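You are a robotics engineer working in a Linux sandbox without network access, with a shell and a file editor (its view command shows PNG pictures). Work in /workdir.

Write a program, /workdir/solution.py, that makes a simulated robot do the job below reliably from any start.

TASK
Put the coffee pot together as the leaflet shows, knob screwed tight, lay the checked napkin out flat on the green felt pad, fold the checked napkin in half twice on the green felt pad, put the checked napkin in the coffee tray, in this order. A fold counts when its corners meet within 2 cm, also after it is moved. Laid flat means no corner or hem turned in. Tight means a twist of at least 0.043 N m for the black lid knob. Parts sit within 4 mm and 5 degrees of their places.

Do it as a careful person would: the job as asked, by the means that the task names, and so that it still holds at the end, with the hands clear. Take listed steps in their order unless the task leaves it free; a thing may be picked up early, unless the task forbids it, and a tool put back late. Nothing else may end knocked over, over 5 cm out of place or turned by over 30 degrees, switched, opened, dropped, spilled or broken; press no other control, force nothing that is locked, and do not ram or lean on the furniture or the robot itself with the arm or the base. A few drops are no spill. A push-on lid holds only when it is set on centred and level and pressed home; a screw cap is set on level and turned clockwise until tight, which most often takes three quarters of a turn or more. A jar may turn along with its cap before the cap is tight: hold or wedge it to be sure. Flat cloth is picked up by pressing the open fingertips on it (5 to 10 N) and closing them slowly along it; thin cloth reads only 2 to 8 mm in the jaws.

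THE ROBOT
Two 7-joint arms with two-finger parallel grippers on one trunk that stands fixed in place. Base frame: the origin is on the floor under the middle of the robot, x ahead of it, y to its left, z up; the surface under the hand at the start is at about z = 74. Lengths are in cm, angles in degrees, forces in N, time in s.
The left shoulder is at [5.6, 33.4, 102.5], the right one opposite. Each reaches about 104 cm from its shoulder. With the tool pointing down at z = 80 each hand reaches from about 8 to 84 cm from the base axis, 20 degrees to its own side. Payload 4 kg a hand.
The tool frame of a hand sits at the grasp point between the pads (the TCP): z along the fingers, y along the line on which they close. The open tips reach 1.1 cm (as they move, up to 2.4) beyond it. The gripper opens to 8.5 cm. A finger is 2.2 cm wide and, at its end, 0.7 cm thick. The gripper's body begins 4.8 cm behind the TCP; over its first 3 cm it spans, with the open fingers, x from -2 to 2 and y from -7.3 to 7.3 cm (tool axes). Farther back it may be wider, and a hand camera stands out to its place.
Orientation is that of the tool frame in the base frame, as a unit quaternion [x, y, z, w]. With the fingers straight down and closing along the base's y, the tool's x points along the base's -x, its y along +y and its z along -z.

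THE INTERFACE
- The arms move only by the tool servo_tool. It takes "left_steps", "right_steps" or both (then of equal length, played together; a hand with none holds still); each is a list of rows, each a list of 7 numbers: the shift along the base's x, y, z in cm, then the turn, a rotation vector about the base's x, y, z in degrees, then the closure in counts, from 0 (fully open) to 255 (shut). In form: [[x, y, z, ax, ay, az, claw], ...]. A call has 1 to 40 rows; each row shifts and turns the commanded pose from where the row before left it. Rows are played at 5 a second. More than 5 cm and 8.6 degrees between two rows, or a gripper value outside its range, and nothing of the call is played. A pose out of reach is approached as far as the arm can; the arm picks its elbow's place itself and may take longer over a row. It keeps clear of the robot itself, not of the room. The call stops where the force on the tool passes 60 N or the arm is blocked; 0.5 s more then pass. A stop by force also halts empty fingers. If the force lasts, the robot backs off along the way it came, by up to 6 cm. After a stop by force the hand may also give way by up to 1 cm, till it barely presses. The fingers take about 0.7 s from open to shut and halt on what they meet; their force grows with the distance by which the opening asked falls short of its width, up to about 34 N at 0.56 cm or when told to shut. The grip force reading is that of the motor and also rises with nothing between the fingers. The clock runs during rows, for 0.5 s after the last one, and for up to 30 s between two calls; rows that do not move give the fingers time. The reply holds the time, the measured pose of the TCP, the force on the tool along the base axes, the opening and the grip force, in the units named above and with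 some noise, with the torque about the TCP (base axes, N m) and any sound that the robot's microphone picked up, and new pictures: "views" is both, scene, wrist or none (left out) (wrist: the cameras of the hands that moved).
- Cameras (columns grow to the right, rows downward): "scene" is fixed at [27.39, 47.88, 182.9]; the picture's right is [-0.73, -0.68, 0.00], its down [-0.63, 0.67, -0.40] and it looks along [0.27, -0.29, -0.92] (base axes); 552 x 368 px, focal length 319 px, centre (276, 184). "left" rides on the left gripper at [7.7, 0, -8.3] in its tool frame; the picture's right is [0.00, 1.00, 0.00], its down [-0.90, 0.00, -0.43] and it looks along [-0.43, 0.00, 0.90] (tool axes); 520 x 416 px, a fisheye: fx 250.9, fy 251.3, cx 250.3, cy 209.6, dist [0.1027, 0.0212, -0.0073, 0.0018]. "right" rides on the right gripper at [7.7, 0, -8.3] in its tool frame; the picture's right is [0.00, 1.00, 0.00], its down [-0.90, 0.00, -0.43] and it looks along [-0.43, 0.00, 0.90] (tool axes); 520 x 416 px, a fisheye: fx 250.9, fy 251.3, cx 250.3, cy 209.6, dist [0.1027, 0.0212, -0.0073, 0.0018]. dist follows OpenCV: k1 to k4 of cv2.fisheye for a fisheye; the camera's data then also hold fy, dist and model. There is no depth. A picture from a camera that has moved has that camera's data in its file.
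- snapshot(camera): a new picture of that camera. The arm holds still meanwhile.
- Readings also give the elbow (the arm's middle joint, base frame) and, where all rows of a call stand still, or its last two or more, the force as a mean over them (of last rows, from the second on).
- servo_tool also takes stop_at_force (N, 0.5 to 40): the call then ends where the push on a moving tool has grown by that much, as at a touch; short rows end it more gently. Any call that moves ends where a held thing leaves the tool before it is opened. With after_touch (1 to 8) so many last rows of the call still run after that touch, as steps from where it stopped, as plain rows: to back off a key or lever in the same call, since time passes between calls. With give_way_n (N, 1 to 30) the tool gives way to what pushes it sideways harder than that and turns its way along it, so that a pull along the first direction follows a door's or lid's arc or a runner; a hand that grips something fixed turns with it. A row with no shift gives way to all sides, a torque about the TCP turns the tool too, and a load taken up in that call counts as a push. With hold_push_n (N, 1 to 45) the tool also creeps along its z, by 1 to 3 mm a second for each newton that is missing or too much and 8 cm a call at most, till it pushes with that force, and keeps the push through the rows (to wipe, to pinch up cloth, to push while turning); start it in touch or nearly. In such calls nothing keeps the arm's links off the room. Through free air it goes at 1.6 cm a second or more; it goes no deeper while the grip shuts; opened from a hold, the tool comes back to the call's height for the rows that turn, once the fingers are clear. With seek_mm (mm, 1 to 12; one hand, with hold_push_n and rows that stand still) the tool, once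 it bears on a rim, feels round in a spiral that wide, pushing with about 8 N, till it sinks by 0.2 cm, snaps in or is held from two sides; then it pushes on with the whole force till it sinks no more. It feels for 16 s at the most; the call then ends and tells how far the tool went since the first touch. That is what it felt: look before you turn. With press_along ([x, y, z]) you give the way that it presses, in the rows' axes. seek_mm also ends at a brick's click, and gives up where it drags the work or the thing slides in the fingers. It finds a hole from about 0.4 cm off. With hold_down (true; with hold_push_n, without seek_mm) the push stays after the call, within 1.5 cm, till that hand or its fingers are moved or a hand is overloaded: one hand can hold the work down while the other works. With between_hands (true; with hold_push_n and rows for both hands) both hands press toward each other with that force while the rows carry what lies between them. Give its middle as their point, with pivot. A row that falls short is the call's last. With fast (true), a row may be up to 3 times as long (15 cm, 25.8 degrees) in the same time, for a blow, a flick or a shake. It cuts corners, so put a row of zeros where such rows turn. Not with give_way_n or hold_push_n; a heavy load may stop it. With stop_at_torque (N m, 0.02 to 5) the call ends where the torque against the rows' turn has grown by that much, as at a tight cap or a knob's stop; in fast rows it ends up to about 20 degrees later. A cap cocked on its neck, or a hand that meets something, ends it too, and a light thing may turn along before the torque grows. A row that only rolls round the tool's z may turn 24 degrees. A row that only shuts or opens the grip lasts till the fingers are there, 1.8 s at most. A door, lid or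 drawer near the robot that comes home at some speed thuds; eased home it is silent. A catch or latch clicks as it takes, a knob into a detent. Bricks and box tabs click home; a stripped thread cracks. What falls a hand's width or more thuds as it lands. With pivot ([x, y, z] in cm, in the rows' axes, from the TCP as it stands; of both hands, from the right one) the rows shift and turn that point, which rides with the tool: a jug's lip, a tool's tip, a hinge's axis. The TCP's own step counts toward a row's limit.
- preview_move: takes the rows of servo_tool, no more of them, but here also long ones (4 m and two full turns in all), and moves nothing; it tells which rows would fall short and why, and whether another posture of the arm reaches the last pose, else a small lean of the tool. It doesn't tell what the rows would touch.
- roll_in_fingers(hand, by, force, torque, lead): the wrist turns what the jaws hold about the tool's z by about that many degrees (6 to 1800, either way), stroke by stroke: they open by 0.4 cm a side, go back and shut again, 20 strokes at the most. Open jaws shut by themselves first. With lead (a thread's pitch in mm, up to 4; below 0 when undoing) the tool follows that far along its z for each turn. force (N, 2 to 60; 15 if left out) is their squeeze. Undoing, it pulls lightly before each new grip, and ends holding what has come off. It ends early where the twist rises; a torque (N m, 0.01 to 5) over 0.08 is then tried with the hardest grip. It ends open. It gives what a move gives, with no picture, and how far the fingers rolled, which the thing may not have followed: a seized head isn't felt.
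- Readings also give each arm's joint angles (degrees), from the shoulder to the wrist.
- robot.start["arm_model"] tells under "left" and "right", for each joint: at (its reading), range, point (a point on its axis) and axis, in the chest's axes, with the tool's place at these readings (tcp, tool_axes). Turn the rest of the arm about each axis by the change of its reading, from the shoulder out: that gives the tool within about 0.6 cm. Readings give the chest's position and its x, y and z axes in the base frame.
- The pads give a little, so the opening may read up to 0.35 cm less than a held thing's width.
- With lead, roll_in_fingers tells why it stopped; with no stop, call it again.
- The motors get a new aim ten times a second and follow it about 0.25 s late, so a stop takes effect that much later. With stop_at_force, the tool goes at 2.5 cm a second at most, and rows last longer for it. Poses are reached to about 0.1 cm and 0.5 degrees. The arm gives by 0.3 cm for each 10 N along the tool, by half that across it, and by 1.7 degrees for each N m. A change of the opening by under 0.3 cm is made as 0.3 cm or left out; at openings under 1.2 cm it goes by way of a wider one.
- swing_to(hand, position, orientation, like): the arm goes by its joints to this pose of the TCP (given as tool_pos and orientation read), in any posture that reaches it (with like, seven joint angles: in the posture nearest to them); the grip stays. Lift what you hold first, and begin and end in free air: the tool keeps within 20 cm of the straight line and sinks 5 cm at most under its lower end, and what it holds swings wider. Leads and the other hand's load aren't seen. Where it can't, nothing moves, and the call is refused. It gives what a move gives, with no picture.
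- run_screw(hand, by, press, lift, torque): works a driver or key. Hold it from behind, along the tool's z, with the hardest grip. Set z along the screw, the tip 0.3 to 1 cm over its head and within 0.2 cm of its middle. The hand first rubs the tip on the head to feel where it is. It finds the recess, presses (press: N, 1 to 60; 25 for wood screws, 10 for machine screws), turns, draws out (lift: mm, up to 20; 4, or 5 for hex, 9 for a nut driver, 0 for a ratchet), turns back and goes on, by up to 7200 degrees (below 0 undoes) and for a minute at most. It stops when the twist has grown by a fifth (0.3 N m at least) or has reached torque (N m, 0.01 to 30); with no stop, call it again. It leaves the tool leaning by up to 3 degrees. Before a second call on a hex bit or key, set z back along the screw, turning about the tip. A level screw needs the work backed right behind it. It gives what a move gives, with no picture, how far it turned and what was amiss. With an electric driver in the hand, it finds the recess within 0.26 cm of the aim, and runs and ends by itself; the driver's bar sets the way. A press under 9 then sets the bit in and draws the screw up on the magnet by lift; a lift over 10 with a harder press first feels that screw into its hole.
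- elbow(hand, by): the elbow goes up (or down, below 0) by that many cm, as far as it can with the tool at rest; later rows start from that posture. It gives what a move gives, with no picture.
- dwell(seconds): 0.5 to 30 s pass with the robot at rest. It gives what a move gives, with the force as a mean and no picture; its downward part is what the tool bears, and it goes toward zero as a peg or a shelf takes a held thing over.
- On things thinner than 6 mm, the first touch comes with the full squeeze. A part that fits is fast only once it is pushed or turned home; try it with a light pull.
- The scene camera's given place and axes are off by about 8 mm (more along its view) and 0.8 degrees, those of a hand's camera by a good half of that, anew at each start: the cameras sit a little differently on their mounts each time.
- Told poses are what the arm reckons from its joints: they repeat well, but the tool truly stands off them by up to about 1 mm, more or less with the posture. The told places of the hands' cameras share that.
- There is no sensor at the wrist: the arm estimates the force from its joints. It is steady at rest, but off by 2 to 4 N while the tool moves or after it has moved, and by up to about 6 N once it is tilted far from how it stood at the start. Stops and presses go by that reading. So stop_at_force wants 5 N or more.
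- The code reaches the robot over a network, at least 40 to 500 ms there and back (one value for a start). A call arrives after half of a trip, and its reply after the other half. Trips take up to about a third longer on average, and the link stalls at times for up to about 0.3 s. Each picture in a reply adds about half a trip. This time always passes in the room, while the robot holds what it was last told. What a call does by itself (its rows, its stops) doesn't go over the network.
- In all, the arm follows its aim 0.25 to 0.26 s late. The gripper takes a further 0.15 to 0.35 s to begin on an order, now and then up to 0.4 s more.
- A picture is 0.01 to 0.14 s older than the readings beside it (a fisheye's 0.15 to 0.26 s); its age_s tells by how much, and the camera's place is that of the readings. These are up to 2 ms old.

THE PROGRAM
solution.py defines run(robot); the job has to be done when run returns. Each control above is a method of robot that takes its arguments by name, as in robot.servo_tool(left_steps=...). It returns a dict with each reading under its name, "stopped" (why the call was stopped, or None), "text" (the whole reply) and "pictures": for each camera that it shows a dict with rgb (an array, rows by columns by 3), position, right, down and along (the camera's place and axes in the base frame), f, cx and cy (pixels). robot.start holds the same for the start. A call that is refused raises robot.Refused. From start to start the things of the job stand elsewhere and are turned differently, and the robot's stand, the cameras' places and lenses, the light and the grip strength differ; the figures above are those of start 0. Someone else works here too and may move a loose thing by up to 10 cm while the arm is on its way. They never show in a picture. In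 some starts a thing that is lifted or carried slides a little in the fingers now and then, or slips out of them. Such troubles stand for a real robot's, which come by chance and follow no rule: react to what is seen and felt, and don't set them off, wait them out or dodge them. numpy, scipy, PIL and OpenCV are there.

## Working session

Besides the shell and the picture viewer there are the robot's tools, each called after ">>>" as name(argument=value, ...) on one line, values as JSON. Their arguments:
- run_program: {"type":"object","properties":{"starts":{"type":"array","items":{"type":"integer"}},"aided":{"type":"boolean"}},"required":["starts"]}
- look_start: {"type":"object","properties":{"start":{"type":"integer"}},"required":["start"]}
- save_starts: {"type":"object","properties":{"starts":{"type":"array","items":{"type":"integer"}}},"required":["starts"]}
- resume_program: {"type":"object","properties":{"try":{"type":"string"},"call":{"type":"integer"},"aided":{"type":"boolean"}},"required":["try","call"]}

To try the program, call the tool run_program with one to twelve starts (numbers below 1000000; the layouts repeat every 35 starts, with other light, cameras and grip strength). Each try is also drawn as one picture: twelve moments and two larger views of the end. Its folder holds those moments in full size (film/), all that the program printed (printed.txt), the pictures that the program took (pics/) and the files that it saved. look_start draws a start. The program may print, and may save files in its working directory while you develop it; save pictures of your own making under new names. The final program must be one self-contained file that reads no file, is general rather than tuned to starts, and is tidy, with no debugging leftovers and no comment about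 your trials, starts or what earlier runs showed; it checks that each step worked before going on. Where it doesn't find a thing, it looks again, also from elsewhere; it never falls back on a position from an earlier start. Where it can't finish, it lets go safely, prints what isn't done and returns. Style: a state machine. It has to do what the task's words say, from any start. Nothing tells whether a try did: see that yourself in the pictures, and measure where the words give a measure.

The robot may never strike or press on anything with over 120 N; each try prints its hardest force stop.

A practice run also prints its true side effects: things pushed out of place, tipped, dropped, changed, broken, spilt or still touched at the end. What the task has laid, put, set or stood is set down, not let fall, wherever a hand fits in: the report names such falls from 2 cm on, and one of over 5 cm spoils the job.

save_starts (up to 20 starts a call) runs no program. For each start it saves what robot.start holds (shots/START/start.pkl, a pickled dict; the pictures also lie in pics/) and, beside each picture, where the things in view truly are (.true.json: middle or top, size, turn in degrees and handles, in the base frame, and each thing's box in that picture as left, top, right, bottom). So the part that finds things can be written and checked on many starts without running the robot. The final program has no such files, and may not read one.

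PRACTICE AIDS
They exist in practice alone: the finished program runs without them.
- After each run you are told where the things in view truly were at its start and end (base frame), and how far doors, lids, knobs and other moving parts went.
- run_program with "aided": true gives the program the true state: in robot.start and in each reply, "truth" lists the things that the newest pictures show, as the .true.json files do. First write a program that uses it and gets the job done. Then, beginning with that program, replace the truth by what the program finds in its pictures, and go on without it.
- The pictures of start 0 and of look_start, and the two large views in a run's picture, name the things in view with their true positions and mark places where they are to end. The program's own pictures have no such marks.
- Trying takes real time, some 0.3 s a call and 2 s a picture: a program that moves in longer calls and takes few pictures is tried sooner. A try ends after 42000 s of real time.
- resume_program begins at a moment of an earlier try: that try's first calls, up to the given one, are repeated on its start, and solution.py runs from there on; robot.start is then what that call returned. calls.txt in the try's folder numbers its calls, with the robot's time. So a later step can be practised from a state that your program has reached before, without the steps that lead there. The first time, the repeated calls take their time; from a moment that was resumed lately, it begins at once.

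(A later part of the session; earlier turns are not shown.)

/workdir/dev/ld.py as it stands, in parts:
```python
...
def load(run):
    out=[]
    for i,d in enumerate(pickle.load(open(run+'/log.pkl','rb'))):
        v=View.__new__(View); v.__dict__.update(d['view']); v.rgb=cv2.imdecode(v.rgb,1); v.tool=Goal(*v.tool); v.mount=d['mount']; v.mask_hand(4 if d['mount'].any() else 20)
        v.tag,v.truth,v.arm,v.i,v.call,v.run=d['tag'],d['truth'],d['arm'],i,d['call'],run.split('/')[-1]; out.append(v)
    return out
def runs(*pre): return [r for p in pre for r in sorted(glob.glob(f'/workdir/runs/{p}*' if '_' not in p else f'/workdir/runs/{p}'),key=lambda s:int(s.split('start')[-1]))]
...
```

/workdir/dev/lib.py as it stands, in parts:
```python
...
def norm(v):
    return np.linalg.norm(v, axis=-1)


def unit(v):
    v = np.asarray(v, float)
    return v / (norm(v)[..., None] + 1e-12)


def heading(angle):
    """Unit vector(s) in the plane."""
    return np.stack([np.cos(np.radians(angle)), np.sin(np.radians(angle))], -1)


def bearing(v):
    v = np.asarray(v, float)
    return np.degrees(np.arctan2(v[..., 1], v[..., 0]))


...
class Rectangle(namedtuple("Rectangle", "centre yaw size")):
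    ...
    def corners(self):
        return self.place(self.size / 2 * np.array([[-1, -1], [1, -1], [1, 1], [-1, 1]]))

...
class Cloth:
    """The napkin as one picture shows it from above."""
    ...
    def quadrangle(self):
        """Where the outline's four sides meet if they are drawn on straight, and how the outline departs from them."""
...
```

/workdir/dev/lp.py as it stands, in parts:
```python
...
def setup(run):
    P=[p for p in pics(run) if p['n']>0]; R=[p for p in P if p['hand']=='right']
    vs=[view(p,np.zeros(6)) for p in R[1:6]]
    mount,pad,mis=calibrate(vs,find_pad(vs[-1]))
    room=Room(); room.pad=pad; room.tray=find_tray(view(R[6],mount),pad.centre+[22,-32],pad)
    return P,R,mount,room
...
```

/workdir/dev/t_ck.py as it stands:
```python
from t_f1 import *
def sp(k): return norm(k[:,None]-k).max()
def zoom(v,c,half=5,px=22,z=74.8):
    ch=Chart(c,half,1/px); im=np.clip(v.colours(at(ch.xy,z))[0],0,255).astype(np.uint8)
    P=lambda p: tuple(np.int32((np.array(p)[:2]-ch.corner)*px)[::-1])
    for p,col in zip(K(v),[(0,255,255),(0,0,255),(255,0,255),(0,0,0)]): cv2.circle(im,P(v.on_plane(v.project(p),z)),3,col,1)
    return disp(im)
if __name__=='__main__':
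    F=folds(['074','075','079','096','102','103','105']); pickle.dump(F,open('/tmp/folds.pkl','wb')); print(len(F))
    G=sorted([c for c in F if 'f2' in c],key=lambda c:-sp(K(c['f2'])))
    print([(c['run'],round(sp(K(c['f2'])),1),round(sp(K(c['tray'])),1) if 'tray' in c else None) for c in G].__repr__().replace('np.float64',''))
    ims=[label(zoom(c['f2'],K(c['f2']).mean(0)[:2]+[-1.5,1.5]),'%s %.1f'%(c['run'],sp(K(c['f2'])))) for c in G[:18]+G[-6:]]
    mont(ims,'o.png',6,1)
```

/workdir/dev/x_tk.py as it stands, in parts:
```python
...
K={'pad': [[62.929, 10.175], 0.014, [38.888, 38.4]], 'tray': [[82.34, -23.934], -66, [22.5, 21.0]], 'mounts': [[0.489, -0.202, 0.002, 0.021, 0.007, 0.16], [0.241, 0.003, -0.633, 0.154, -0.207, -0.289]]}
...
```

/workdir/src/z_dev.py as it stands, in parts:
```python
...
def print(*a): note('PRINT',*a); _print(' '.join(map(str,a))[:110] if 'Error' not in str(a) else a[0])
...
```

View /tmp/o1.png

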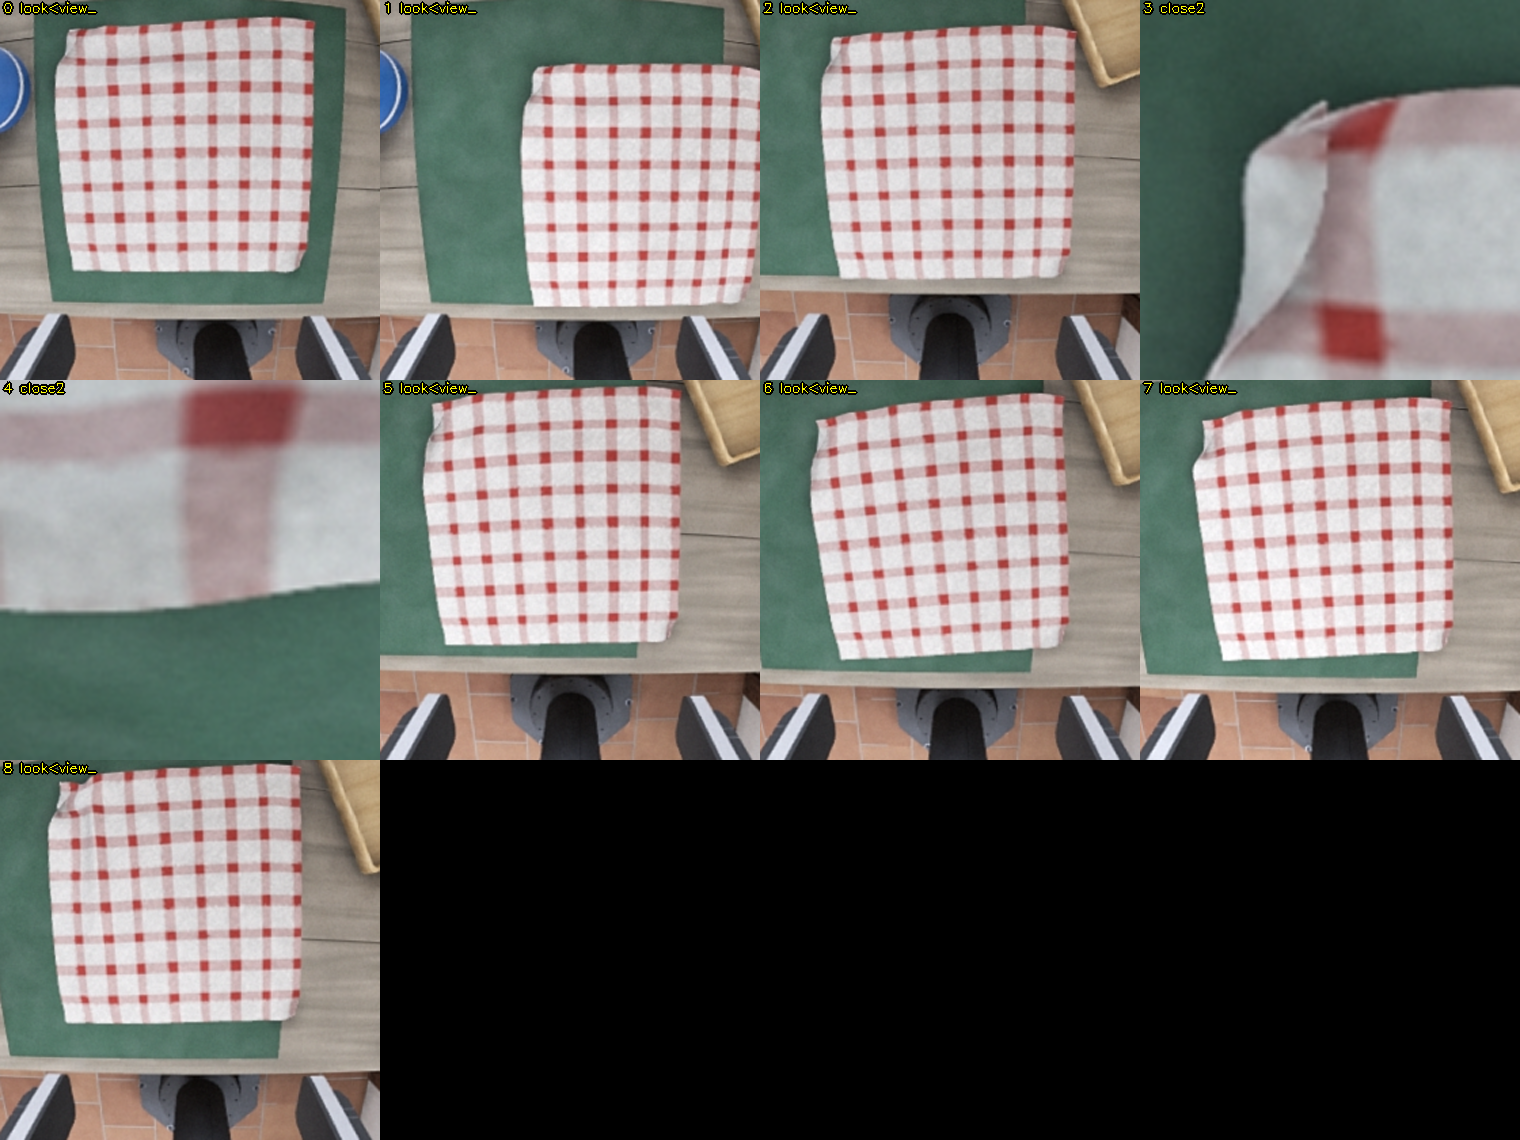

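```bash
cd /workdir/dev && cat t_ck2.py | head -30; cat > t_dent.py <<'EOF'
from t_ck2 import *
np.set_printoptions(formatter={'float':lambda x:'%3.1f'%x},linewidth=200)
def ideal(outline,corners,lo=5.5,hi=16):
    out=[]
    for k in range(4):
        corner=corners[k]
        for band in (2,0.7):
            N,Lv=[],[]
            for span in corners[[k-1,(k+1)%4]]-corner:
                axes=heading(bearing(span)+np.array([0,90])); along,aside=((outline-corner)@axes.T).T
                near=(along>lo)&(along<hi)&(abs(aside)<band)
                sl,of=np.polyfit(along[near],aside[near],1); N.append(axes[1]-sl*axes[0]); Lv.append(N[-1]@corner+of)
            corner=np.linalg.solve(N,Lv)
        out.append(corner)
    return np.array(out)
def show(name,v,s,o,extra=''):
    I=ideal(o,s.corners); k=K(v); k=k[[np.argmin(norm(k[:,:2]-i)) for i in I]]
    miss=norm(o[:,None]-I).min(0); I=I+.35*unit(I.mean(0)-I)
    print(name,'old',s.missing,'new',miss,'true',norm(k[:,:2]-I),extra)
if __name__=='__main__':
    for c in F:
        if c['run'][:3] not in sys.argv[1:]: continue
        show(c['run'],c['f0'],c['sf0'],c['of0'],'spread %.1f'%sp(K(c['f2'])) if 'f2' in c else '')
    import lp
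    P,R,mount,room=lp.setup('109_start317')
    for v in load(runs('113')[0]):
        cl=Cloth(v,room.pad.centre,room); show('113/%d'%v.i,v,cl.quadrangle(),cl.outline)
EOF
python3 t_dent.py 105 106 107
```

```text
from t_ck import *
F=pickle.load(open('/tmp/folds.pkl','rb'))
def order(c):
    k=K(c['f0']); m=k.mean(0); a=(bearing(k-m)+180)%360; return np.argsort(a)   # near right, far right, far left, near left
if __name__=='__main__':
    R=[]
    for c in F:
        o=order(c); k=K(c['f1'])[o]
        for s,(a,b) in zip('RL',((0,1),(3,2))): R.append((norm((k[a]-k[b])[:2]),c,s,k[a],k[b]))
    R.sort(key=lambda r:-r[0]); ims=[]
    for g,c,s,a,b in R[:26]:
        if g>5: continue
        v=c['f1']; z=74.7; px=22; ch=Chart((a+b)[:2]/2+[-1.5,1.5*(1 if s=='R' else -1)],5,1/px); im=np.clip(v.colours(at(ch.xy,z))[0],0,255).astype(np.uint8)
        for p,col in((a,(0,0,255)),(b,(0,0,0))): cv2.circle(im,tuple(np.int32((v.on_plane(v.project(p),z)[:2]-ch.corner)*px)[::-1]),3,col,1)
        ims.append(label(label(disp(im),'%s %s %.1f z%.1f,%.1f'%(c['run'],s,g,a[2]-74.5,b[2]-74.5)),' '.join('%.1f'%sp(K(c[t])) for t in('f2','tray') if t in c),28))
    mont(ims[:24],'o.png',6,1)
105/175 old [0.2 0.4 0.2 0.7] new [0.1 0.1 0.1 0.7] true [0.1 1.1 0.4 0.4] spread 3.5
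105/175 old [0.6 0.4 0.3 0.4] new [0.5 0.5 0.3 0.4] true [0.3 0.7 0.4 0.3] spread 1.6
105/176 old [0.6 0.2 0.7 0.5] new [0.5 0.1 0.7 0.6] true [0.2 0.4 0.6 1.4] spread 1.0
105/178 old [0.8 0.1 0.6 0.6] new [0.8 0.1 0.6 0.6] true [0.6 0.2 0.3 0.4] spread 1.1
105/180 old [0.3 0.2 0.6 0.3] new [0.3 0.1 0.6 0.4] true [0.2 0.3 0.9 0.1] spread 1.3
105/182 old [0.2 0.3 0.6 0.7] new [0.3 0.1 0.6 0.9] true [0.2 0.4 0.4 0.6] spread 1.4
105/182 old [0.2 0.2 0.7 0.5] new [0.3 0.2 0.6 0.3] true [0.5 0.7 0.7 0.6] spread 1.7
105/183 old [0.7 0.7 1.1 0.8] new [0.4 0.7 1.0 0.8] true [0.5 0.4 1.0 0.6] spread 1.4
105/183 old [0.4 0.8 0.2 0.8] new [0.4 0.8 0.2 0.6] true [0.3 0.6 0.4 0.4] spread 1.4
105/184 old [0.2 0.3 0.7 0.4] new [0.2 0.3 0.6 0.4] true [0.4 0.6 0.7 0.3] spread 0.8
105/187 old [0.4 0.2 0.2 0.8] new [0.2 0.1 0.1 0.7] true [0.2 0.5 0.4 0.2] spread 0.8
105/188 old [0.4 0.6 0.7 0.5] new [0.3 0.5 0.8 0.4] true [0.2 0.8 1.0 0.5] spread 2.3
105/189 old [0.8 0.4 0.2 0.3] new [0.5 0.3 0.3 0.2] true [0.3 0.9 0.8 0.2] spread 1.9
105/189 old [0.5 0.6 0.2 0.5] new [0.4 0.6 0.2 0.5] true [1.0 0.6 0.4 0.6] spread 1.3
105/190 old [0.3 0.5 0.6 0.6] new [0.2 0.5 0.7 0.5] true [0.4 0.6 1.3 0.6] spread 1.3
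105/191 old [0.6 0.4 0.3 0.7] new [0.7 0.3 0.2 0.6] true [0.4 0.8 0.7 0.6] spread 1.8
105/191 old [0.3 0.7 0.2 0.8] new [0.3 0.6 0.1 0.6] true [0.2 0.8 0.3 0.8] spread 1.1
106/192 old [0.2 0.1 1.1 0.5] new [0.2 0.2 1.0 0.5] true [0.8 0.6 0.8 0.5] spread 1.3
106/193 old [0.8 0.6 0.5 0.6] new [0.6 0.6 0.5 0.5] true [0.5 0.9 0.6 0.3] spread 1.4
106/193 old [0.4 0.3 0.5 0.4] new [0.3 0.2 0.4 0.6] true [0.3 0.8 0.3 0.4] spread 1.3
106/193 old [0.3 0.6 0.3 0.3] new [0.3 0.6 0.1 0.3] true [0.5 0.8 0.2 0.1] spread 1.7
106/194 old [0.1 0.6 0.5 0.3] new [0.0 0.4 0.4 0.2] true [0.3 0.4 0.2 0.3] spread 1.4
106/194 old [0.5 0.3 0.7 0.4] new [0.5 0.2 0.6 0.3] true [0.4 0.2 0.2 0.3] spread 2.3
106/194 old [0.4 0.8 0.2 0.2] new [0.3 0.8 0.2 0.3] true [0.3 1.0 0.6 0.1] spread 1.2
106/210 old [0.5 0.8 0.2 0.9] new [0.7 1.0 0.3 0.9] true [0.5 1.0 0.5 0.6] spread 0.4
106/211 old [0.4 0.4 0.5 0.6] new [0.6 0.4 0.6 0.6] true [0.4 0.3 1.4 0.0] spread 0.9
106/212 old [0.7 0.3 0.7 0.2] new [0.7 0.2 0.8 0.1] true [0.7 0.7 1.4 0.2] spread 1.9
106/213 old [0.6 0.8 0.6 0.5] new [0.6 0.8 0.5 0.6] true [0.2 0.6 0.5 0.4] spread 1.2
106/214 old [0.6 0.9 0.3 0.5] new [0.6 0.9 0.3 0.6] true [0.6 0.9 0.7 0.5] spread 1.0
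106/214 old [0.7 0.6 0.1 0.6] new [0.7 0.4 0.1 0.5] true [0.6 0.5 0.4 0.5] spread 1.2
106/214 old [0.7 0.5 0.5 1.0] new [0.7 0.6 0.5 0.7] true [0.7 0.8 0.6 0.7] spread 1.3
106/215 old [0.2 0.4 0.3 0.5] new [0.2 0.3 0.2 0.5] true [0.2 0.7 0.4 0.2] spread 0.9
106/216 old [0.3 0.3 0.2 0.8] new [0.1 0.1 0.2 0.8] true [0.3 0.4 0.0 0.9] spread 1.4
106/217 old [0.1 0.5 0.6 0.8] new [0.3 0.3 0.5 0.8] true [0.1 0.6 0.7 0.6] spread 1.2
106/218 old [0.4 0.1 0.3 1.1] new [0.2 0.1 0.5 1.1] true [0.2 0.2 0.4 0.7] spread 2.8
106/218 old [0.4 0.3 0.9 0.1] new [0.2 0.4 0.9 0.0] true [0.1 0.2 0.9 0.3] spread 1.2
107/245 old [0.2 0.2 0.9 0.3] new [0.3 0.1 0.8 0.2] true [0.3 0.6 1.1 0.7] spread 1.2
107/247 old [0.2 0.6 0.6 0.8] new [0.1 0.5 0.6 0.9] true [0.1 1.2 1.1 0.7] spread 1.7
107/247 old [0.3 0.9 0.3 0.4] new [0.2 0.7 0.4 0.5] true [0.1 1.4 0.8 0.2] spread 2.2
107/247 old [0.4 0.6 0.1 0.3] new [0.5 0.7 0.1 0.3] true [0.5 0.8 0.6 0.1] spread 1.5
107/249 old [0.8 0.5 0.3 0.5] new [0.7 0.5 0.2 0.5] true [0.6 0.6 0.6 0.2] spread 2.1
107/249 old [0.7 0.3 0.0 0.7] new [0.6 0.3 0.0 0.6] true [0.8 0.6 0.4 0.3] 
107/249 old [0.6 0.7 0.2 0.9] new [0.3 0.6 0.2 0.9] true [0.2 0.6 0.7 0.6] spread 1.4
107/250 old [0.2 0.9 0.2 0.5] new [0.2 0.7 0.2 0.6] true [0.4 0.8 0.3 0.5] spread 1.4
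107/250 old [0.6 0.8 0.3 0.9] new [0.7 0.7 0.3 0.8] true [1.0 1.7 0.3 0.5] spread 1.5
107/251 old [0.8 0.6 0.8 0.7] new [0.8 0.5 0.7 0.7] true [0.6 0.9 1.3 0.8] 
107/251 old [0.4 0.2 0.7 0.6] new [0.4 0.2 0.8 0.5] true [0.4 0.4 0.8 0.5] spread 1.3
107/253 old [0.3 0.2 0.8 0.6] new [0.1 0.3 0.7 0.6] true [0.2 0.7 1.4 0.6] spread 1.3
107/256 old [0.6 0.6 0.4 0.7] new [0.6 0.6 0.4 0.7] true [0.5 0.7 0.8 0.8] spread 1.1
107/258 old [0.5 0.7 0.7 0.1] new [0.4 0.6 0.5 0.1] true [0.3 0.8 0.6 0.2] spread 3.9
107/258 old [0.2 0.6 0.1 0.6] new [0.3 0.5 0.1 0.6] true [0.2 1.0 0.5 0.5] spread 1.9
107/258 old [0.6 0.1 0.3 0.5] new [0.4 0.2 0.2 0.5] true [0.2 1.6 0.7 0.6] spread 1.9
107/260 old [0.6 0.5 0.3 0.4] new [0.5 0.5 0.2 0.3] true [0.2 0.6 0.4 0.3] spread 1.3
107/260 old [0.3 0.8 0.6 0.5] new [0.3 0.6 0.5 0.4] true [0.6 0.7 0.7 0.4] spread 1.2
107/262 old [0.4 0.6 1.0 0.5] new [0.4 0.5 0.9 0.5] true [0.3 1.2 0.8 0.6] spread 15.0
107/262 old [0.3 0.5 0.5 0.8] new [0.3 0.3 0.4 0.8] true [0.3 0.8 0.3 1.4] spread 0.7
107/263 old [0.5 0.5 0.4 0.2] new [0.5 0.5 0.3 0.1] true [0.1 0.8 0.5 0.4] spread 0.4
107/264 old [0.2 0.5 0.8 0.4] new [0.2 0.3 0.7 0.3] true [0.1 0.2 1.1 0.3] spread 1.3
113/0 old [1.2 0.5 1.4 0.5] new [1.1 0.5 2.0 0.5] true [1.7 1.0 3.2 0.3] 
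113/1 old [0.2 0.3 0.7 0.5] new [0.2 0.4 0.9 0.6] true [0.5 0.8 2.2 0.4] 
113/2 old [0.2 0.1 0.7 0.5] new [0.3 0.1 1.1 0.6] true [0.6 0.4 2.6 0.4] 
113/3 old [0.2 0.2 0.7 0.5] new [0.3 0.1 1.1 0.6] true [0.6 0.6 2.6 0.3] 
113/4 old [0.2 0.3 0.6 0.5] new [0.3 0.2 1.0 0.6] true [0.6 0.5 2.6 0.3] 
113/5 old [0.1 0.4 0.1 1.0] new [0.1 0.4 0.2 1.3] true [0.2 0.6 0.6 2.5] 
113/6 old [0.2 0.4 0.1 0.4] new [0.3 0.4 0.1 0.4] true [0.2 0.6 0.5 1.6] 
113/7 old [0.2 0.4 0.1 0.4] new [0.3 0.4 0.1 0.4] true [0.2 0.5 0.5 1.5] 
113/8 old [0.4 0.7 1.5 0.3] new [0.3 0.7 1.9 0.3] true [0.5 1.1 3.6 0.3] 
113/9 old [0.4 0.7 1.5 0.3] new [0.3 0.6 1.9 0.3] true [0.3 1.0 3.7 0.3] 
113/10 old [0.4 0.6 0.9 0.2] new [0.3 0.6 1.3 0.2] true [0.5 1.0 2.7 0.2] 
113/11 old [0.4 0.6 0.8 0.3] new [0.3 0.6 1.2 0.3] true [0.5 1.0 2.7 0.2] 
113/12 old [0.4 0.6 0.9 0.2] new [0.3 0.6 1.2 0.2] true [0.5 1.0 2.7 0.3] 
113/13 old [1.6 0.5 0.9 1.1] new [1.5 0.5 1.4 1.2] true [1.5 0.8 2.8 0.9] 
113/14 old [0.2 0.7 0.8 0.0] new [0.2 0.7 1.3 0.0] true [0.3 1.0 2.8 0.5] 
113/15 old [0.2 0.7 0.8 0.1] new [0.1 0.7 1.3 0.1] true [0.3 1.0 2.7 0.6] 
113/16 old [0.7 1.3 0.5 1.3] new [0.7 1.3 0.5 1.5] true [0.6 1.6 0.5 2.7] 
113/17 old [0.5 0.4 0.5 1.1] new [0.6 0.5 0.4 1.1] true [0.6 0.6 0.4 2.4] 
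113/18 old [0.5 0.5 0.4 1.4] new [0.6 0.5 0.4 1.3] true [0.5 0.7 0.4 2.1] 
113/19 old [0.7 0.4 0.9 1.3] new [0.6 0.5 1.2 1.3] true [0.9 0.5 0.6 2.1] 
```

```bash
cd /workdir && ls src dev | head -120 && cat src/n_cloth.py
```

```text
dev:
base0.py
cam0.py
cs.sh
e1.py
e10.py
e11.py
e12.py
e13.py
e2.py
e3.py
e4.py
e5.py
e6.py
e7.py
e8.py
e9.py
ed.py
ev.py
fin.py
final.py
kin.py
l2.sh
last.sh
ld.py
lg.sh
lib.py
lp.py
mk.sh
mont.py
mounts.pkl
o.png
o1.png
o2.png
o_fold_hang.py
orth.py
q.sh
res.sh
rng.sh
show.sh
src_bak1
src_bak10
src_bak11
src_bak2
src_bak3
src_bak4
src_bak5
src_bak6
src_bak7
src_bak8
src_bak9
t_all.py
t_ar.py
t_as.py
t_b.py
t_c.py
t_c1.py
t_cal.py
t_ck.py
t_ck10.py
t_ck11.py
t_ck2.py
t_ck3.py
t_ck4.py
t_ck5.py
t_ck6.py
t_ck7.py
t_ck8.py
t_ck9.py
t_close.py
t_corner.py
t_cr.py
t_curl.py
t_dent.py
t_edge.py
t_f.py
t_f1.py
t_f2.py
t_f3.py
t_fl.py
t_fo.py
t_ft.py
t_ft2.py
t_heap.py
t_held.py
t_hm.py
t_hv.py
t_hz.py
t_in.py
t_ins.py
t_ins2.py
t_ir.py
t_kn.py
t_lat.py
t_lat2.py
t_lat3.py
t_leaf.py
t_lf.py
t_ln.py
t_lo.py
t_ly.py
t_m.py
t_mc.py
t_mv.py
t_off.py
t_one.py
t_p2.py
t_p3.py
t_p4.py
t_p5.py
t_p6.py
t_p7.py
t_parts.py
t_pat.py
t_pd.py
t_pf.py
t_pinch.py
t_pk.py
t_plan.py
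t_ps.py


# ---------------------------------------------------------------- handling the napkin

# A pinch of cloth: the middle between the fingertips, the bearing along which they close, their opening, the roll
# that sets the finger behind that bearing a little lower, and how far the wrist is to turn afterward.
Nip = namedtuple("Nip", "place across gap roll rotation", defaults=(0.0, 0.0))


def fingertips_at(point, axes, gap):
    """The goal that has the middle between the fingertips over the point, and their edges at its height."""
    return Goal(point - tip_length(gap) * axes[:, 2] + np.abs(axes[2, :2]) @ [1.1, 0.5] * UP, axes, gap)


def holds_cloth(arm):
    return arm.asked_gap == SHUT and 0.05 < arm.gap < 1.5


class ClothWork(Machine):
    """The moves that the machines which handle the napkin share."""

    def __init__(self, rig):
        super().__init__(rig)
        self.pad = rig.room.pad
        self.lookouts = itertools.cycle([self.pad.centre, self.room.tray.centre, *self.pad.place([(-5, -32), (-8, 20)])])

    def ease(self, arm, goal):
        """How well a goal suits the arm; below zero it is out of reach or too near something."""
        camera = (goal.pos + WRIST_AND_CAMERA @ goal.axes.T)[:, 2].min() - PAD_TOP
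        return min(arm.slack(goal), self.room.clearance(arm.outline(goal)) - 1.0, camera - 1.0, 2.0)

    def holding_goal(self, arm, tips, yaw, lean=(0, 0)):
        """The goal with the fingertips there that suits the arm, and leans as nearly as it can by lean."""
        changes = [np.zeros(2)] + [tilt * heading(way) for tilt in (12, 24, 36, 48) for way in range(0, 360, 45)]
        goals = [(norm(change), fingertips_at(tips, attitude(yaw, lean + change), SHUT)) for change in changes
                 if np.isclose(arm.unwound(yaw, tips, lean + change), arm.unwound(yaw, tips, lean))]
        return max(goals, key=lambda option: self.ease(arm, option[1]) - option[0] / 30)[1]

    def hover(self, goals):
        for arm in sorted(goals, key=lambda arm: norm(arm.pos[:2] - self.pad.centre)):
            self.rig.travel(arm, arm.within_reach(goals[arm]._replace(pos=goals[arm].pos + 6 * UP)))

    def check_hold(self, arms):
        if not all(map(holds_cloth, arms)):
            raise Trouble("the fingers do not hold the cloth")

    def bear(self, paths, **options):
        """Carries the cloth along {arm: goals}. Cloth that settles in the jaws stops the robot, so it sets out again."""
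        for _ in range(4):
            stopped = self.rig.move(paths, **options)
            if not stopped:
                return
            if max(norm(arm.force) for arm in paths) > 12:
                break
            paths = {arm: path[int(np.argmin([norm(goal.pos - arm.pos) for goal in path])):] for arm, path in paths.items()}
            paths = {arm: path[-min(map(len, paths.values())):] for arm, path in paths.items()}
        raise Trouble(stopped)

    def release(self, arms):
        """Opens the fingers, with the lower one staying where it is, and draws them back."""
        paths = {}
        for arm in arms:
            opened = arm.pos + 1.3 * arm.axes[2, 1] * arm.axes[:, 1]
            clear = opened - 4.5 * arm.axes[:, 2]
            paths[arm] = [arm.within_reach(Goal(pos, arm.axes, 2.8)) for pos in [opened] * 4 + [clear, clear + 3 * UP]]
        self.bear(paths, step=1.0)

    def shove(self, poses, touches, gap=SHUT, yaw=0):
        """Slides the cloth through the poses (x, y, yaw), pressing lightly at {arm: place on the cloth}."""
        frames = [Rectangle(pose[:2], pose[2], None) for ends in itertools.pairwise(poses) for pose in np.linspace(*ends, 4)]
        paths = {arm: [fingertips_at(at(frame.place(touch), PAD_TOP + 0.25), attitude(frame.yaw + yaw), gap) for frame in frames]
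                 for arm, touch in touches.items()}
        self.hover({arm: path[0] for arm, path in paths.items()})
        self.rig.move({arm: [Goal(path[0].pos + UP), path[0]] for arm, path in paths.items()})
        self.rig.move({arm: [path[0]] * 2 + path for arm, path in paths.items()}, step=1.0, hold_push_n=7)
        self.rig.move({arm: [Goal(arm.pos + 5 * UP)] for arm in paths})

    def view_napkin(self):
        self.park(self.rig.left)
        lean = np.interp(self.room.napkin[0], [64, 88], [8, 30])
        return self.rig.look(self.rig.right, viewpoint(at(self.room.napkin - [4, 0], PAD_TOP), 42, 0, (lean, 0)))

    def look_at_cloth(self):
        """Looks where the napkin is expected, and from there on until all of it is in the picture."""
        for _ in range(4):
            view = self.view_napkin()
            try:
                cloth = Cloth(view, self.room.napkin, self.room)
            except Trouble:
                self.room.napkin = next(self.lookouts)
                continue
            astray, self.room.napkin = norm(cloth.centre - self.room.napkin), cloth.centre
            if astray < (15 if cloth.whole else 4):
                return cloth
        raise Trouble("the napkin is not in sight")

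    def abandon(self):
        """Sets down whatever cloth is still held before it lets go."""
        holders = [arm for arm in self.rig.arms if holds_cloth(arm) and arm.pos[2] > PAD_TOP + 8]
        for height in range(5, 25, 3) if holders else ():
            onto_table = max(self.pad.centre[0] - 8 - min(arm.pos[0] for arm in holders), 0)
            goals = {arm: arm.goal._replace(pos=at(arm.pos[:2] + [onto_table, 0], PAD_TOP + height)) for arm in holders}
            if all(self.ease(arm, goal) > 0 for arm, goal in goals.items()):
                self.rig.move({arm: [goal] for arm, goal in goals.items()}, step=2)
                break
        super().abandon()

    def recover(self):
        self.abandon()
        for arm in self.rig.arms:
            self.park(arm)
        return self.begin


class Spreading(ClothWork):
    """Lifts the napkin by ever better points and lays it out again, until it lies flat on the pad."""

    patience = 48

    def __init__(self, rig):
        super().__init__(rig)
        self.home = self.pad.place([-1, -1.2])
        self.cloth = self.shape = self.plan = None
        self.misses = self.strokes = 0
        self.laid = False
        self.areas = []
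        self.chance = np.random.default_rng(0)

    def nip_at(self, tip):
        """A pinch of the very tip, with one finger beside the cloth; after a miss, askew or with both fingers on it."""
        inside, skew, gap, roll = ((1.6, 0, 4.6, 2.5), (1.5, 25, 5, 2), (1.5, -25, 5, 2), (4, 45, 4, 0))[self.misses % 4]
        return Nip(tip.place + inside * heading(tip.inward + skew * (roll > 0)), tip.inward + skew, gap, roll)

    def worth(self, one, other):
        """How good two tips are to lift the napkin by.

        Best are the two ends of one hem. Where a last flaw persists, those that have trailed so far take their turn.
        """
        span = other.place - one.place
        beside = np.mean((self.cloth.cells - one.place) @ heading(bearing(span) + 90) > 0)
        beside = min(beside, 1 - beside)
        if not 17 < norm(span) < 38 or beside > 0.3:
            return -np.inf
        corners = np.clip((np.array([one.likeness, other.likeness]) - 0.3) / 0.45, 0, 1)
        one_hem = corners.min() * (abs(one.stripes - other.stripes) == 1)
        persists = sum(area > 0.8 * SIDE ** 2 for area in self.areas) > 2
        return (corners.sum() + 0.5 * one_hem - 1.5 * beside + min(norm(span), 30) / 30 + 0.3 * abs(unit(span)[1])
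                - (one.place[0] + other.place[0]) / (20 if persists else 400) + 0.2 * max(self.misses - 1, 0) * self.chance.normal())

    def pinch_options(self, arm, nip):
        """(merit, goal) for each way in which the arm can make the nip."""
        ground = min(self.room.ground(nip.place + out * heading(nip.across)) for out in (-2.5, 2.5))
        for yaw, tilt in itertools.product((nip.across - 90, nip.across + 90), range(-36, 37, 12)):
            lean = tilt * heading(nip.across - 90) + nip.roll * heading(nip.across)
            goal = fingertips_at(at(nip.place, ground + 0.05), attitude(yaw, lean), nip.gap)
            ease = min(arm.slack(goal._replace(pos=goal.pos + 3 * UP)), self.ease(arm, goal))
            wound = abs(arm.unwound(yaw, nip.place) + nip.rotation + 15 * arm.side)
            if ease > 0:
                yield ease - abs(tilt) / 6 - max(wound - 100, 0) / 15, goal

    def plan_pinch(self, nips):
        """The easiest {arm: goal} for the pinches {arm: nip}; None if there is none."""
        plans = []
        for choice in itertools.product(*(self.pinch_options(arm, nip) for arm, nip in nips.items())):
            merits, goals = zip(*choice)
            plans.append((sum(merits), dict(zip(nips, goals))))
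        return next((goals for _, goals in sorted(plans, key=lambda plan: -plan[0]) if room_between(goals) > 1), None)

    def plan_lay(self, one, other):
        """The pinches of two tips, and how far each hand then turns for the napkin to trail toward the robot."""
        for left, right in sorted(((one, other), (other, one)), key=lambda pair: -pair[0].place[1]):
            swing = wrap(90 - bearing(left.place - right.place))
            turned_over = (self.cloth.centre - right.place) @ heading(-swing) > 0
            nips = {self.rig.left: self.nip_at(left), self.rig.right: self.nip_at(right)}
            rotations = {arm: swing - turned_over * np.clip(2 * wrap(nip.across + swing), -80, 80) for arm, nip in nips.items()}
            nips = {arm: nip._replace(rotation=rotations[arm]) for arm, nip in nips.items()}
            if abs(swing) < 115 and (goals := self.plan_pinch(nips)):
                note("plan", swing, turned_over)
                return goals, rotations
        return None

    def pinch(self, goals):
        """Presses the open fingertips on the cloth at {arm: goal}, shuts them slowly and lifts a little."""
        self.misses += 1
        self.hover(goals)
        self.rig.move({arm: [goal._replace(pos=goal.pos + UP), goal] for arm, goal in goals.items()})
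        for share in (0.35, 0.0):
            rows = {arm: [[0.0, 0.0, -0.001 * bool(k), 0.0, 0.0, 0.0, counts(np.interp(k, [0, 5], [arm.gap, share * goal.gap]))]
                          for k in range(8)] for arm, goal in goals.items()}
            self.rig.play(rows, hold_push_n=7)
        self.bear({arm: [Goal(goal.pos + 3 * UP)] for arm, goal in goals.items()}, step=1.5)
        note("pinched", [arm.gap for arm in goals], "variant", self.misses - 1)
        self.check_hold(goals)

    def abreast(self, yaws, width, *stations, shift=(0, 0)):
        """Paths that take the hands, turned to {arm: yaw} and so wide apart, through the stations (ahead on the pad, height)."""
        middle = self.pad.centre + [0, min(14.7 - width / 2, -0.7)] + shift
        return {arm: [self.holding_goal(arm, at(middle + [x, arm.side * width / 2], PAD_TOP + z), yaw) for x, z in stations]
                for arm, yaw in yaws.items()}

    def laying_paths(self, yaws, width):
        """Paths across the pad, shifted where the hands need more room to pass the pot, the tray or each other."""
        options = []
        for shift in sorted(itertools.product((0, -4, -8, -12), (0, -2, -5, 3)), key=norm):
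            paths = self.abreast(yaws, width, (-8, 7), (3, 4), (8, 2.5), (13.5, 1), shift=shift)
            rooms = [room_between(dict(zip(paths, goals))) for goals in zip(*paths.values())]
            rooms += [self.ease(arm, goal._replace(gap=2.8)) for arm, path in paths.items() for goal in path]
            options.append((min(rooms) - norm(shift) / 20, paths))
            note("LANE", shift, np.array([min(rooms)]), np.array(list(yaws.values())))
            if min(rooms) > 0:
                return paths
        return max(options, key=lambda option: option[0])[1]

    # The states.

    def begin(self):
        self.laid = False
        return self.assess

    def assess(self):
        self.cloth = cloth = self.look_at_cloth()
        self.shape = shape = cloth.quadrangle()
        note("CLOTH area", cloth.area, "open", TRUTH.get("checked napkin", {}).get("lies_open"), shape.hems, shape.missing, shape.waviness, TRUTH.get("checked napkin", {}).get("own_corners"))
        if self.laid and np.abs(shape.hems - SIDE).max() < 1.5 and shape.waviness < 1.6 and shape.missing.max() < 3.5:
            astray = norm(shape.centre - self.home) > 1 or abs(shape.yaw) > 2
            if abs(shape.yaw) > 5 or (astray and self.pad.beyond(shape.corners).max() > -1.3):
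                return self.square_up
            if shape.missing.max() < (0.8 + 0.1 * min(self.visits["smooth"], 5) if self.strokes else CURLED) and shape.waviness < 1.0:
                return None
            if shape.missing.max() >= CURLED and self.strokes < 2:
                return self.smooth
        self.strokes = 0
        self.areas.append(cloth.area)
        stuck = len(self.areas) > 3 and max(self.areas[-3:]) < min(self.areas[-4] + 40, 0.7 * SIDE ** 2)
        if cloth.area > 0.31 * SIDE ** 2 and not stuck:
            pairs = [(self.worth(*pair), pair) for pair in itertools.combinations(cloth.tips(), 2)]
            for worth, pair in sorted(pairs, key=lambda option: -option[0]):
                self.plan = np.isfinite(worth) and self.plan_lay(*pair)
                if self.plan:
                    note("PAIR", min(t.likeness for t in pair) > .55, *pair)
                    return self.lay_by_two
        self.areas.clear()
        return self.lay_by_one

    def lay_by_one(self):
        """Hangs the napkin from one tip, which undoes its tangles, and draws it out along the pad."""
        arm, middle = self.rig.right, self.cloth.centre
        tips = sorted(self.cloth.tips(), key=lambda tip: -max(tip.likeness, 0.5) + (self.misses > 1) * self.chance.normal())
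        nips = [self.nip_at(tip)._replace(rotation=wrap(-90 - tip.inward, 180)) for tip in tips]
        inner = sorted(self.cloth.cells[::len(self.cloth.cells) // 40 + 1], key=lambda place: norm(place - middle))
        for nip in nips + [Nip(place, bearing(arm.outward(place)) + 90, 5) for place in inner]:
            if goals := self.plan_pinch({arm: nip}):
                break
        else:
            raise Trouble("no part of the napkin is within reach")
        note("ONE", Tip(nip.place - 1.6 * heading(nip.across), float(nip.across), 0.0, 0))
        self.pinch(goals)
        yaw = yaw_and_lean(arm.axes)[0] + nip.rotation
        end = at(self.pad.centre + [-3, 14], PAD_TOP + 1)
        way = [at(nip.place, PAD_TOP + 36), end + [0, -45, 46], end + [0, -22, 23], end]
        self.bear({arm: [self.holding_goal(arm, point, yaw) for point in way[:2]]}, rest=3)
        self.check_hold([arm])
        self.bear({arm: [self.holding_goal(arm, point, yaw) for point in way[2:]]}, step=3.5)
        self.release([arm])
        self.misses = 0
        self.room.napkin = end[:2] + [0, -18]
        return self.assess

    def lay_by_two(self):
        """Hangs the napkin from two tips, pulls it taut, and draws it onto the pad over the table's edge."""
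        rig, (goals, rotations) = self.rig, self.plan
        self.pinch(goals)
        self.room.napkin = self.pad.centre
        yaws = {arm: arm.unwound(yaw_and_lean(arm.axes)[0], arm.pos) for arm in goals}
        between = (rig.left.pos + rig.right.pos) / 2
        width = max(norm(rig.left.fingertips - rig.right.fingertips) - 2, 17)
        self.bear({arm: [arm.within_reach(Goal(at(0.95 * arm.pos + 0.05 * between, PAD_TOP + 14), arm.axes))] for arm in goals})
        self.check_hold(goals)
        yaws = {arm: np.clip(yaw + rotations[arm] + 15 * arm.side, -135, 135) - 15 * arm.side for arm, yaw in yaws.items()}
        self.bear(self.abreast(yaws, width, (-8, 37)), rest=2)
        self.check_hold(goals)
        rig.move({rig.right: [Goal(rig.right.pos + [0, width - 42, 0])]}, step=0.4, stop_at_force=7)
        width = min(norm(rig.left.fingertips - rig.right.fingertips) - 0.6, 35)
        note("STRETCH", width + 0.6, rig.left.force, rig.right.force)
        self.check_hold(goals)
        self.bear(self.abreast(yaws, width, (TABLE_EDGE - 4, 36), (TABLE_EDGE - 4, 19)), step=3, rest=3)
        self.bear(self.laying_paths(yaws, width), step=2.5)
        self.release(goals)
        self.misses, self.laid = 0, True
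        return self.assess

    def square_up(self):
        """Presses lightly with both hands, and so slides the napkin straight and to the middle of the pad."""
        self.shove([[*self.shape.centre, self.shape.yaw], [*self.home, self.pad.yaw]],
                   {arm: [0, 10 * arm.side] for arm in self.rig.arms})
        self.room.napkin = self.pad.centre
        return self.assess

    def smooth(self):
        """Strokes the curled corners out toward their tips, while the other hand holds the napkin down."""
        for arm, ends in ((self.rig.left, (2, 3)), (self.rig.right, (0, 1))):
            holder = self.rig.other(arm)
            for corner in (self.shape.corners[k] for k in ends if self.shape.missing[k] >= CURLED):
                inward = unit(self.shape.centre - corner)
                goal = self.holding_goal(arm, at(corner, PAD_TOP), wrap(bearing(inward) + 90, 180))
                press = self.holding_goal(holder, at(self.shape.centre + 14 * inward, PAD_TOP - 0.2), 0, (0, -12 * holder.side))
                stations = (7, 1.5), (7, 0.35), (3, 0.35), (0, 0.25), (-1.5, 0.25), (-1.5, 3)
                paths = {arm: [goal._replace(pos=goal.pos + at(inside * inward, height)) for inside, height in stations],
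                         holder: [press._replace(pos=press.pos + height * UP) for _, height in stations]}
                self.hover({hand: path[1] for hand, path in paths.items()})
                self.rig.move(paths, step=1.2)
        self.strokes += 1
        return self.assess
```

```bash
cd /workdir && cat dev/x_tk.py && cat dev/mk.sh && cat dev/x_cloth.py && cat dev/ed.py
```

```text
PICS=0
K={'pad': [[62.929, 10.175], 0.014, [38.888, 38.4]], 'tray': [[82.34, -23.934], -66, [22.5, 21.0]], 'mounts': [[0.489, -0.202, 0.002, 0.021, 0.007, 0.16], [0.241, 0.003, -0.633, 0.154, -0.207, -0.289]]}
def restore(robot):
    rig=Rig(robot); r=rig.room
    r.pad,r.tray=(Rectangle(np.array(K[k][0]),K[k][1],np.array(K[k][2])) for k in('pad','tray')); r.napkin=r.pad.centre
    for a,m in zip(rig.arms,K['mounts']): a.mount=np.array(m)
    c=np.array([72.0,35.4]); r.posts['pot']=[(c,5.5,86.),(c,4.6,94),(c,1.5,97)]+[(c+o*heading(6),1.5,86.) for o in(-8.7,-6.5,6.5,8.7)]
    return rig
def state(s,what,close=()):
    s.cloth=s.look_at_cloth(); s.shape=sh=s.cloth.quadrangle(); c=NAP()
    o=[int(np.argmin(norm(c[:,:2]-k))) for k in sh.corners]
    _print(what,'miss',sh.missing.round(1),'tip off',[round(float(norm(c[j,:2]-k)),1) for j,k in zip(o,sh.corners)],'z',(c[o,2]-PAD_TOP).round(1),'centre',sh.centre.round(1),TRUTH['checked napkin']['lies_open'])
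    for k in close:
        arm=s.rig.right if k<2 else s.rig.left
        if arm is s.rig.left: s.park(s.rig.right)
        s.rig.tag='close'
        for lean in ((14,0),(40,0)):
            try: s.rig.look(arm,viewpoint(at(sh.corners[k],PAD_TOP),20,0,lean))
            except Trouble as e: _print(e)
        s.rig.tag=None

def stroke(s,k,force,hold_at,heights,start=7,aside=0,swing=0,step=1.2):
    rig=s.rig; arm=rig.left if k>1 else rig.right; holder=rig.other(arm); corner=s.shape.corners[k]
    diag=unit(s.shape.centre-corner); inward=heading(bearing(diag)+swing); aim=corner+aside*heading(bearing(inward)+90)
    goal=s.holding_goal(arm,at(aim,PAD_TOP),wrap(bearing(inward)+90,180))
    press=s.holding_goal(holder,at(s.shape.centre+hold_at*diag,PAD_TOP+0.12-force*0.03),0,(0,-12*holder.side))
    stations=(start,1.5),(start,heights[0]),(min(3,start),heights[0]),(0,heights[1]),(-1.5,heights[1]),(-1.5,3)
    paths={arm:[goal._replace(pos=goal.pos+at(i*inward,h)) for i,h in stations],holder:[press._replace(pos=press.pos+(h+0.5)*(h>1)*UP) for _,h in stations]}
    s.hover({h:p[1] for h,p in paths.items()})
    out=[]
    for j in range(6):
        rig.move({h:p[j:j+1] for h,p in paths.items()},step=step,rest=2)
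        out.append('%.2f%s/%.2f%s'%(arm.pos[2]-goal.pos[2],arm.force.round(0).astype(int),holder.fingertips[2]-PAD_TOP,holder.force.round(0).astype(int)))
    _print(' '.join(out[1:5]))


def splay(s,k,swing,g0=1.6,g1=5.6,force=7):
    rig=s.rig; arm=rig.left if k>1 else rig.right; corner=s.shape.corners[k]
    s.park(rig.other(arm))
    diag=bearing(s.shape.centre-corner); outer=corner+max(s.shape.missing[k]+1.1,2.5)*heading(diag)
    for way in diag+swing*np.array([1,.6,.3,0]):
        place=outer+(g0/2+.35)*heading(way)
        if goals:=s.plan_pinch({arm:Nip(place-(g1-g0)/2*heading(way),way,g1)}): break
    else: _print('no plan'); return
    goal=fingertips_at(at(place,PAD_TOP+0.2),goals[arm].axes,g0)
    s.hover({arm:goal}); rig.move({arm:[goal._replace(pos=goal.pos+at(1.5*heading(way),2))]}); rig.move({arm:[goal]},step=0.5)
    out=-(g1-g0)/16*heading(way)
    rig.play({arm:[[0.0]*6+[counts(g0)]]*3+[[*map(float,out),0.,0.,0.,0.,counts(g)] for g in np.linspace(g0,g1,9)[1:]]+[[0.0]*6+[counts(g1)]]*2},hold_push_n=force)
    s.raise_hand(arm,6)

def rub(s,k,inside,aside,force,twist):
    rig=s.rig; arm=rig.left if k>1 else rig.right; corner=s.shape.corners[k]
    s.park(rig.other(arm))
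    diag=bearing(s.shape.centre-corner); place=corner+inside*heading(diag)+aside*heading(diag+90)
    goal=fingertips_at(at(place,PAD_TOP+0.3),attitude(-60),SHUT)
    s.hover({arm:goal}); rig.move({arm:[goal._replace(pos=goal.pos+UP),goal]})
    rig.play({arm:[[0.0]*6+[255.]]*5+[[0.,0.,0.,0.,0.,twist/8,255.]]*8+[[0.,0.,0.,0.,0.,-twist/8,255.]]*8},hold_push_n=force)
    s.raise_hand(arm,6)
def close(s,k):
    s.park(s.rig.right); s.rig.tag='close2'
    for yaw,lean in ((0,(10,0)),(-90,(0,45)),(-90,(0,-30))):
        try: s.rig.look(s.rig.left,viewpoint(at(s.shape.corners[k]+2.5*unit(s.shape.centre-s.shape.corners[k]),PAD_TOP),13.5,yaw,lean))
        except Trouble as e: _print(e)
    s.rig.tag=None
def run(robot):
    s=Spreading(restore(robot)); state(s,'start')
    s.shove([[*s.shape.centre,0],[*(s.shape.centre+[-5,-11]),0]],{arm:[-8,10*arm.side] for arm in s.rig.arms})
    state(s,'moved'); close(s,2)
    splay(s,2,0,force=20); state(s,'f20')
    splay(s,2,45,force=30); state(s,'f30')
    rub(s,2,3,-1,30,30); state(s,'rub')
    splay(s,2,-45,force=30); state(s,'f30')
#!/bin/bash
# usage: mk.sh [experiment files]  -> dev build of solution.py
cd /workdir; cat $(ls src/[a-y]_*.py) "$@" src/z_dev.py > solution.py; cat $(ls src/[a-y]_*.py) > dev/lib.py; python3 -m py_compile solution.py && wc -l solution.py

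PICS=0
def fake_pot(rig):
    t=TRUTH['blue enamel pot']; c=np.array(t['centre'][:2])
    rig.room.posts['pot']=[(c,5.5,86.),(c,4.6,94),(c,1.5,97)]+[(c+o*heading(t['yaw']),1.5,86.) for o in(-8.7,-6.5,6.5,8.7)]
def assemble(self):
    fake_pot(self.rig); keep(self.rig); return self.spread
Job.assemble=assemble; Job.patience=3; Spreading.patience=24
def sub(f,*pairs):
    p='/workdir/src/'+f; s=open(p).read()
    for a,b in zip(pairs[::2],pairs[1::2]):
        if s.count(a)!=1: print('!!',f,s.count(a),'matches for',a[:70])
        s=s.replace(a,b)
    open(p,'w').write(s)
def cut(f,a,b,new):
    p='/workdir/src/'+f; s=open(p).read(); i=s.index(a); j=s.index(b,i+1) if b else len(s)
    open(p,'w').write(s[:i]+new+s[j:])
```

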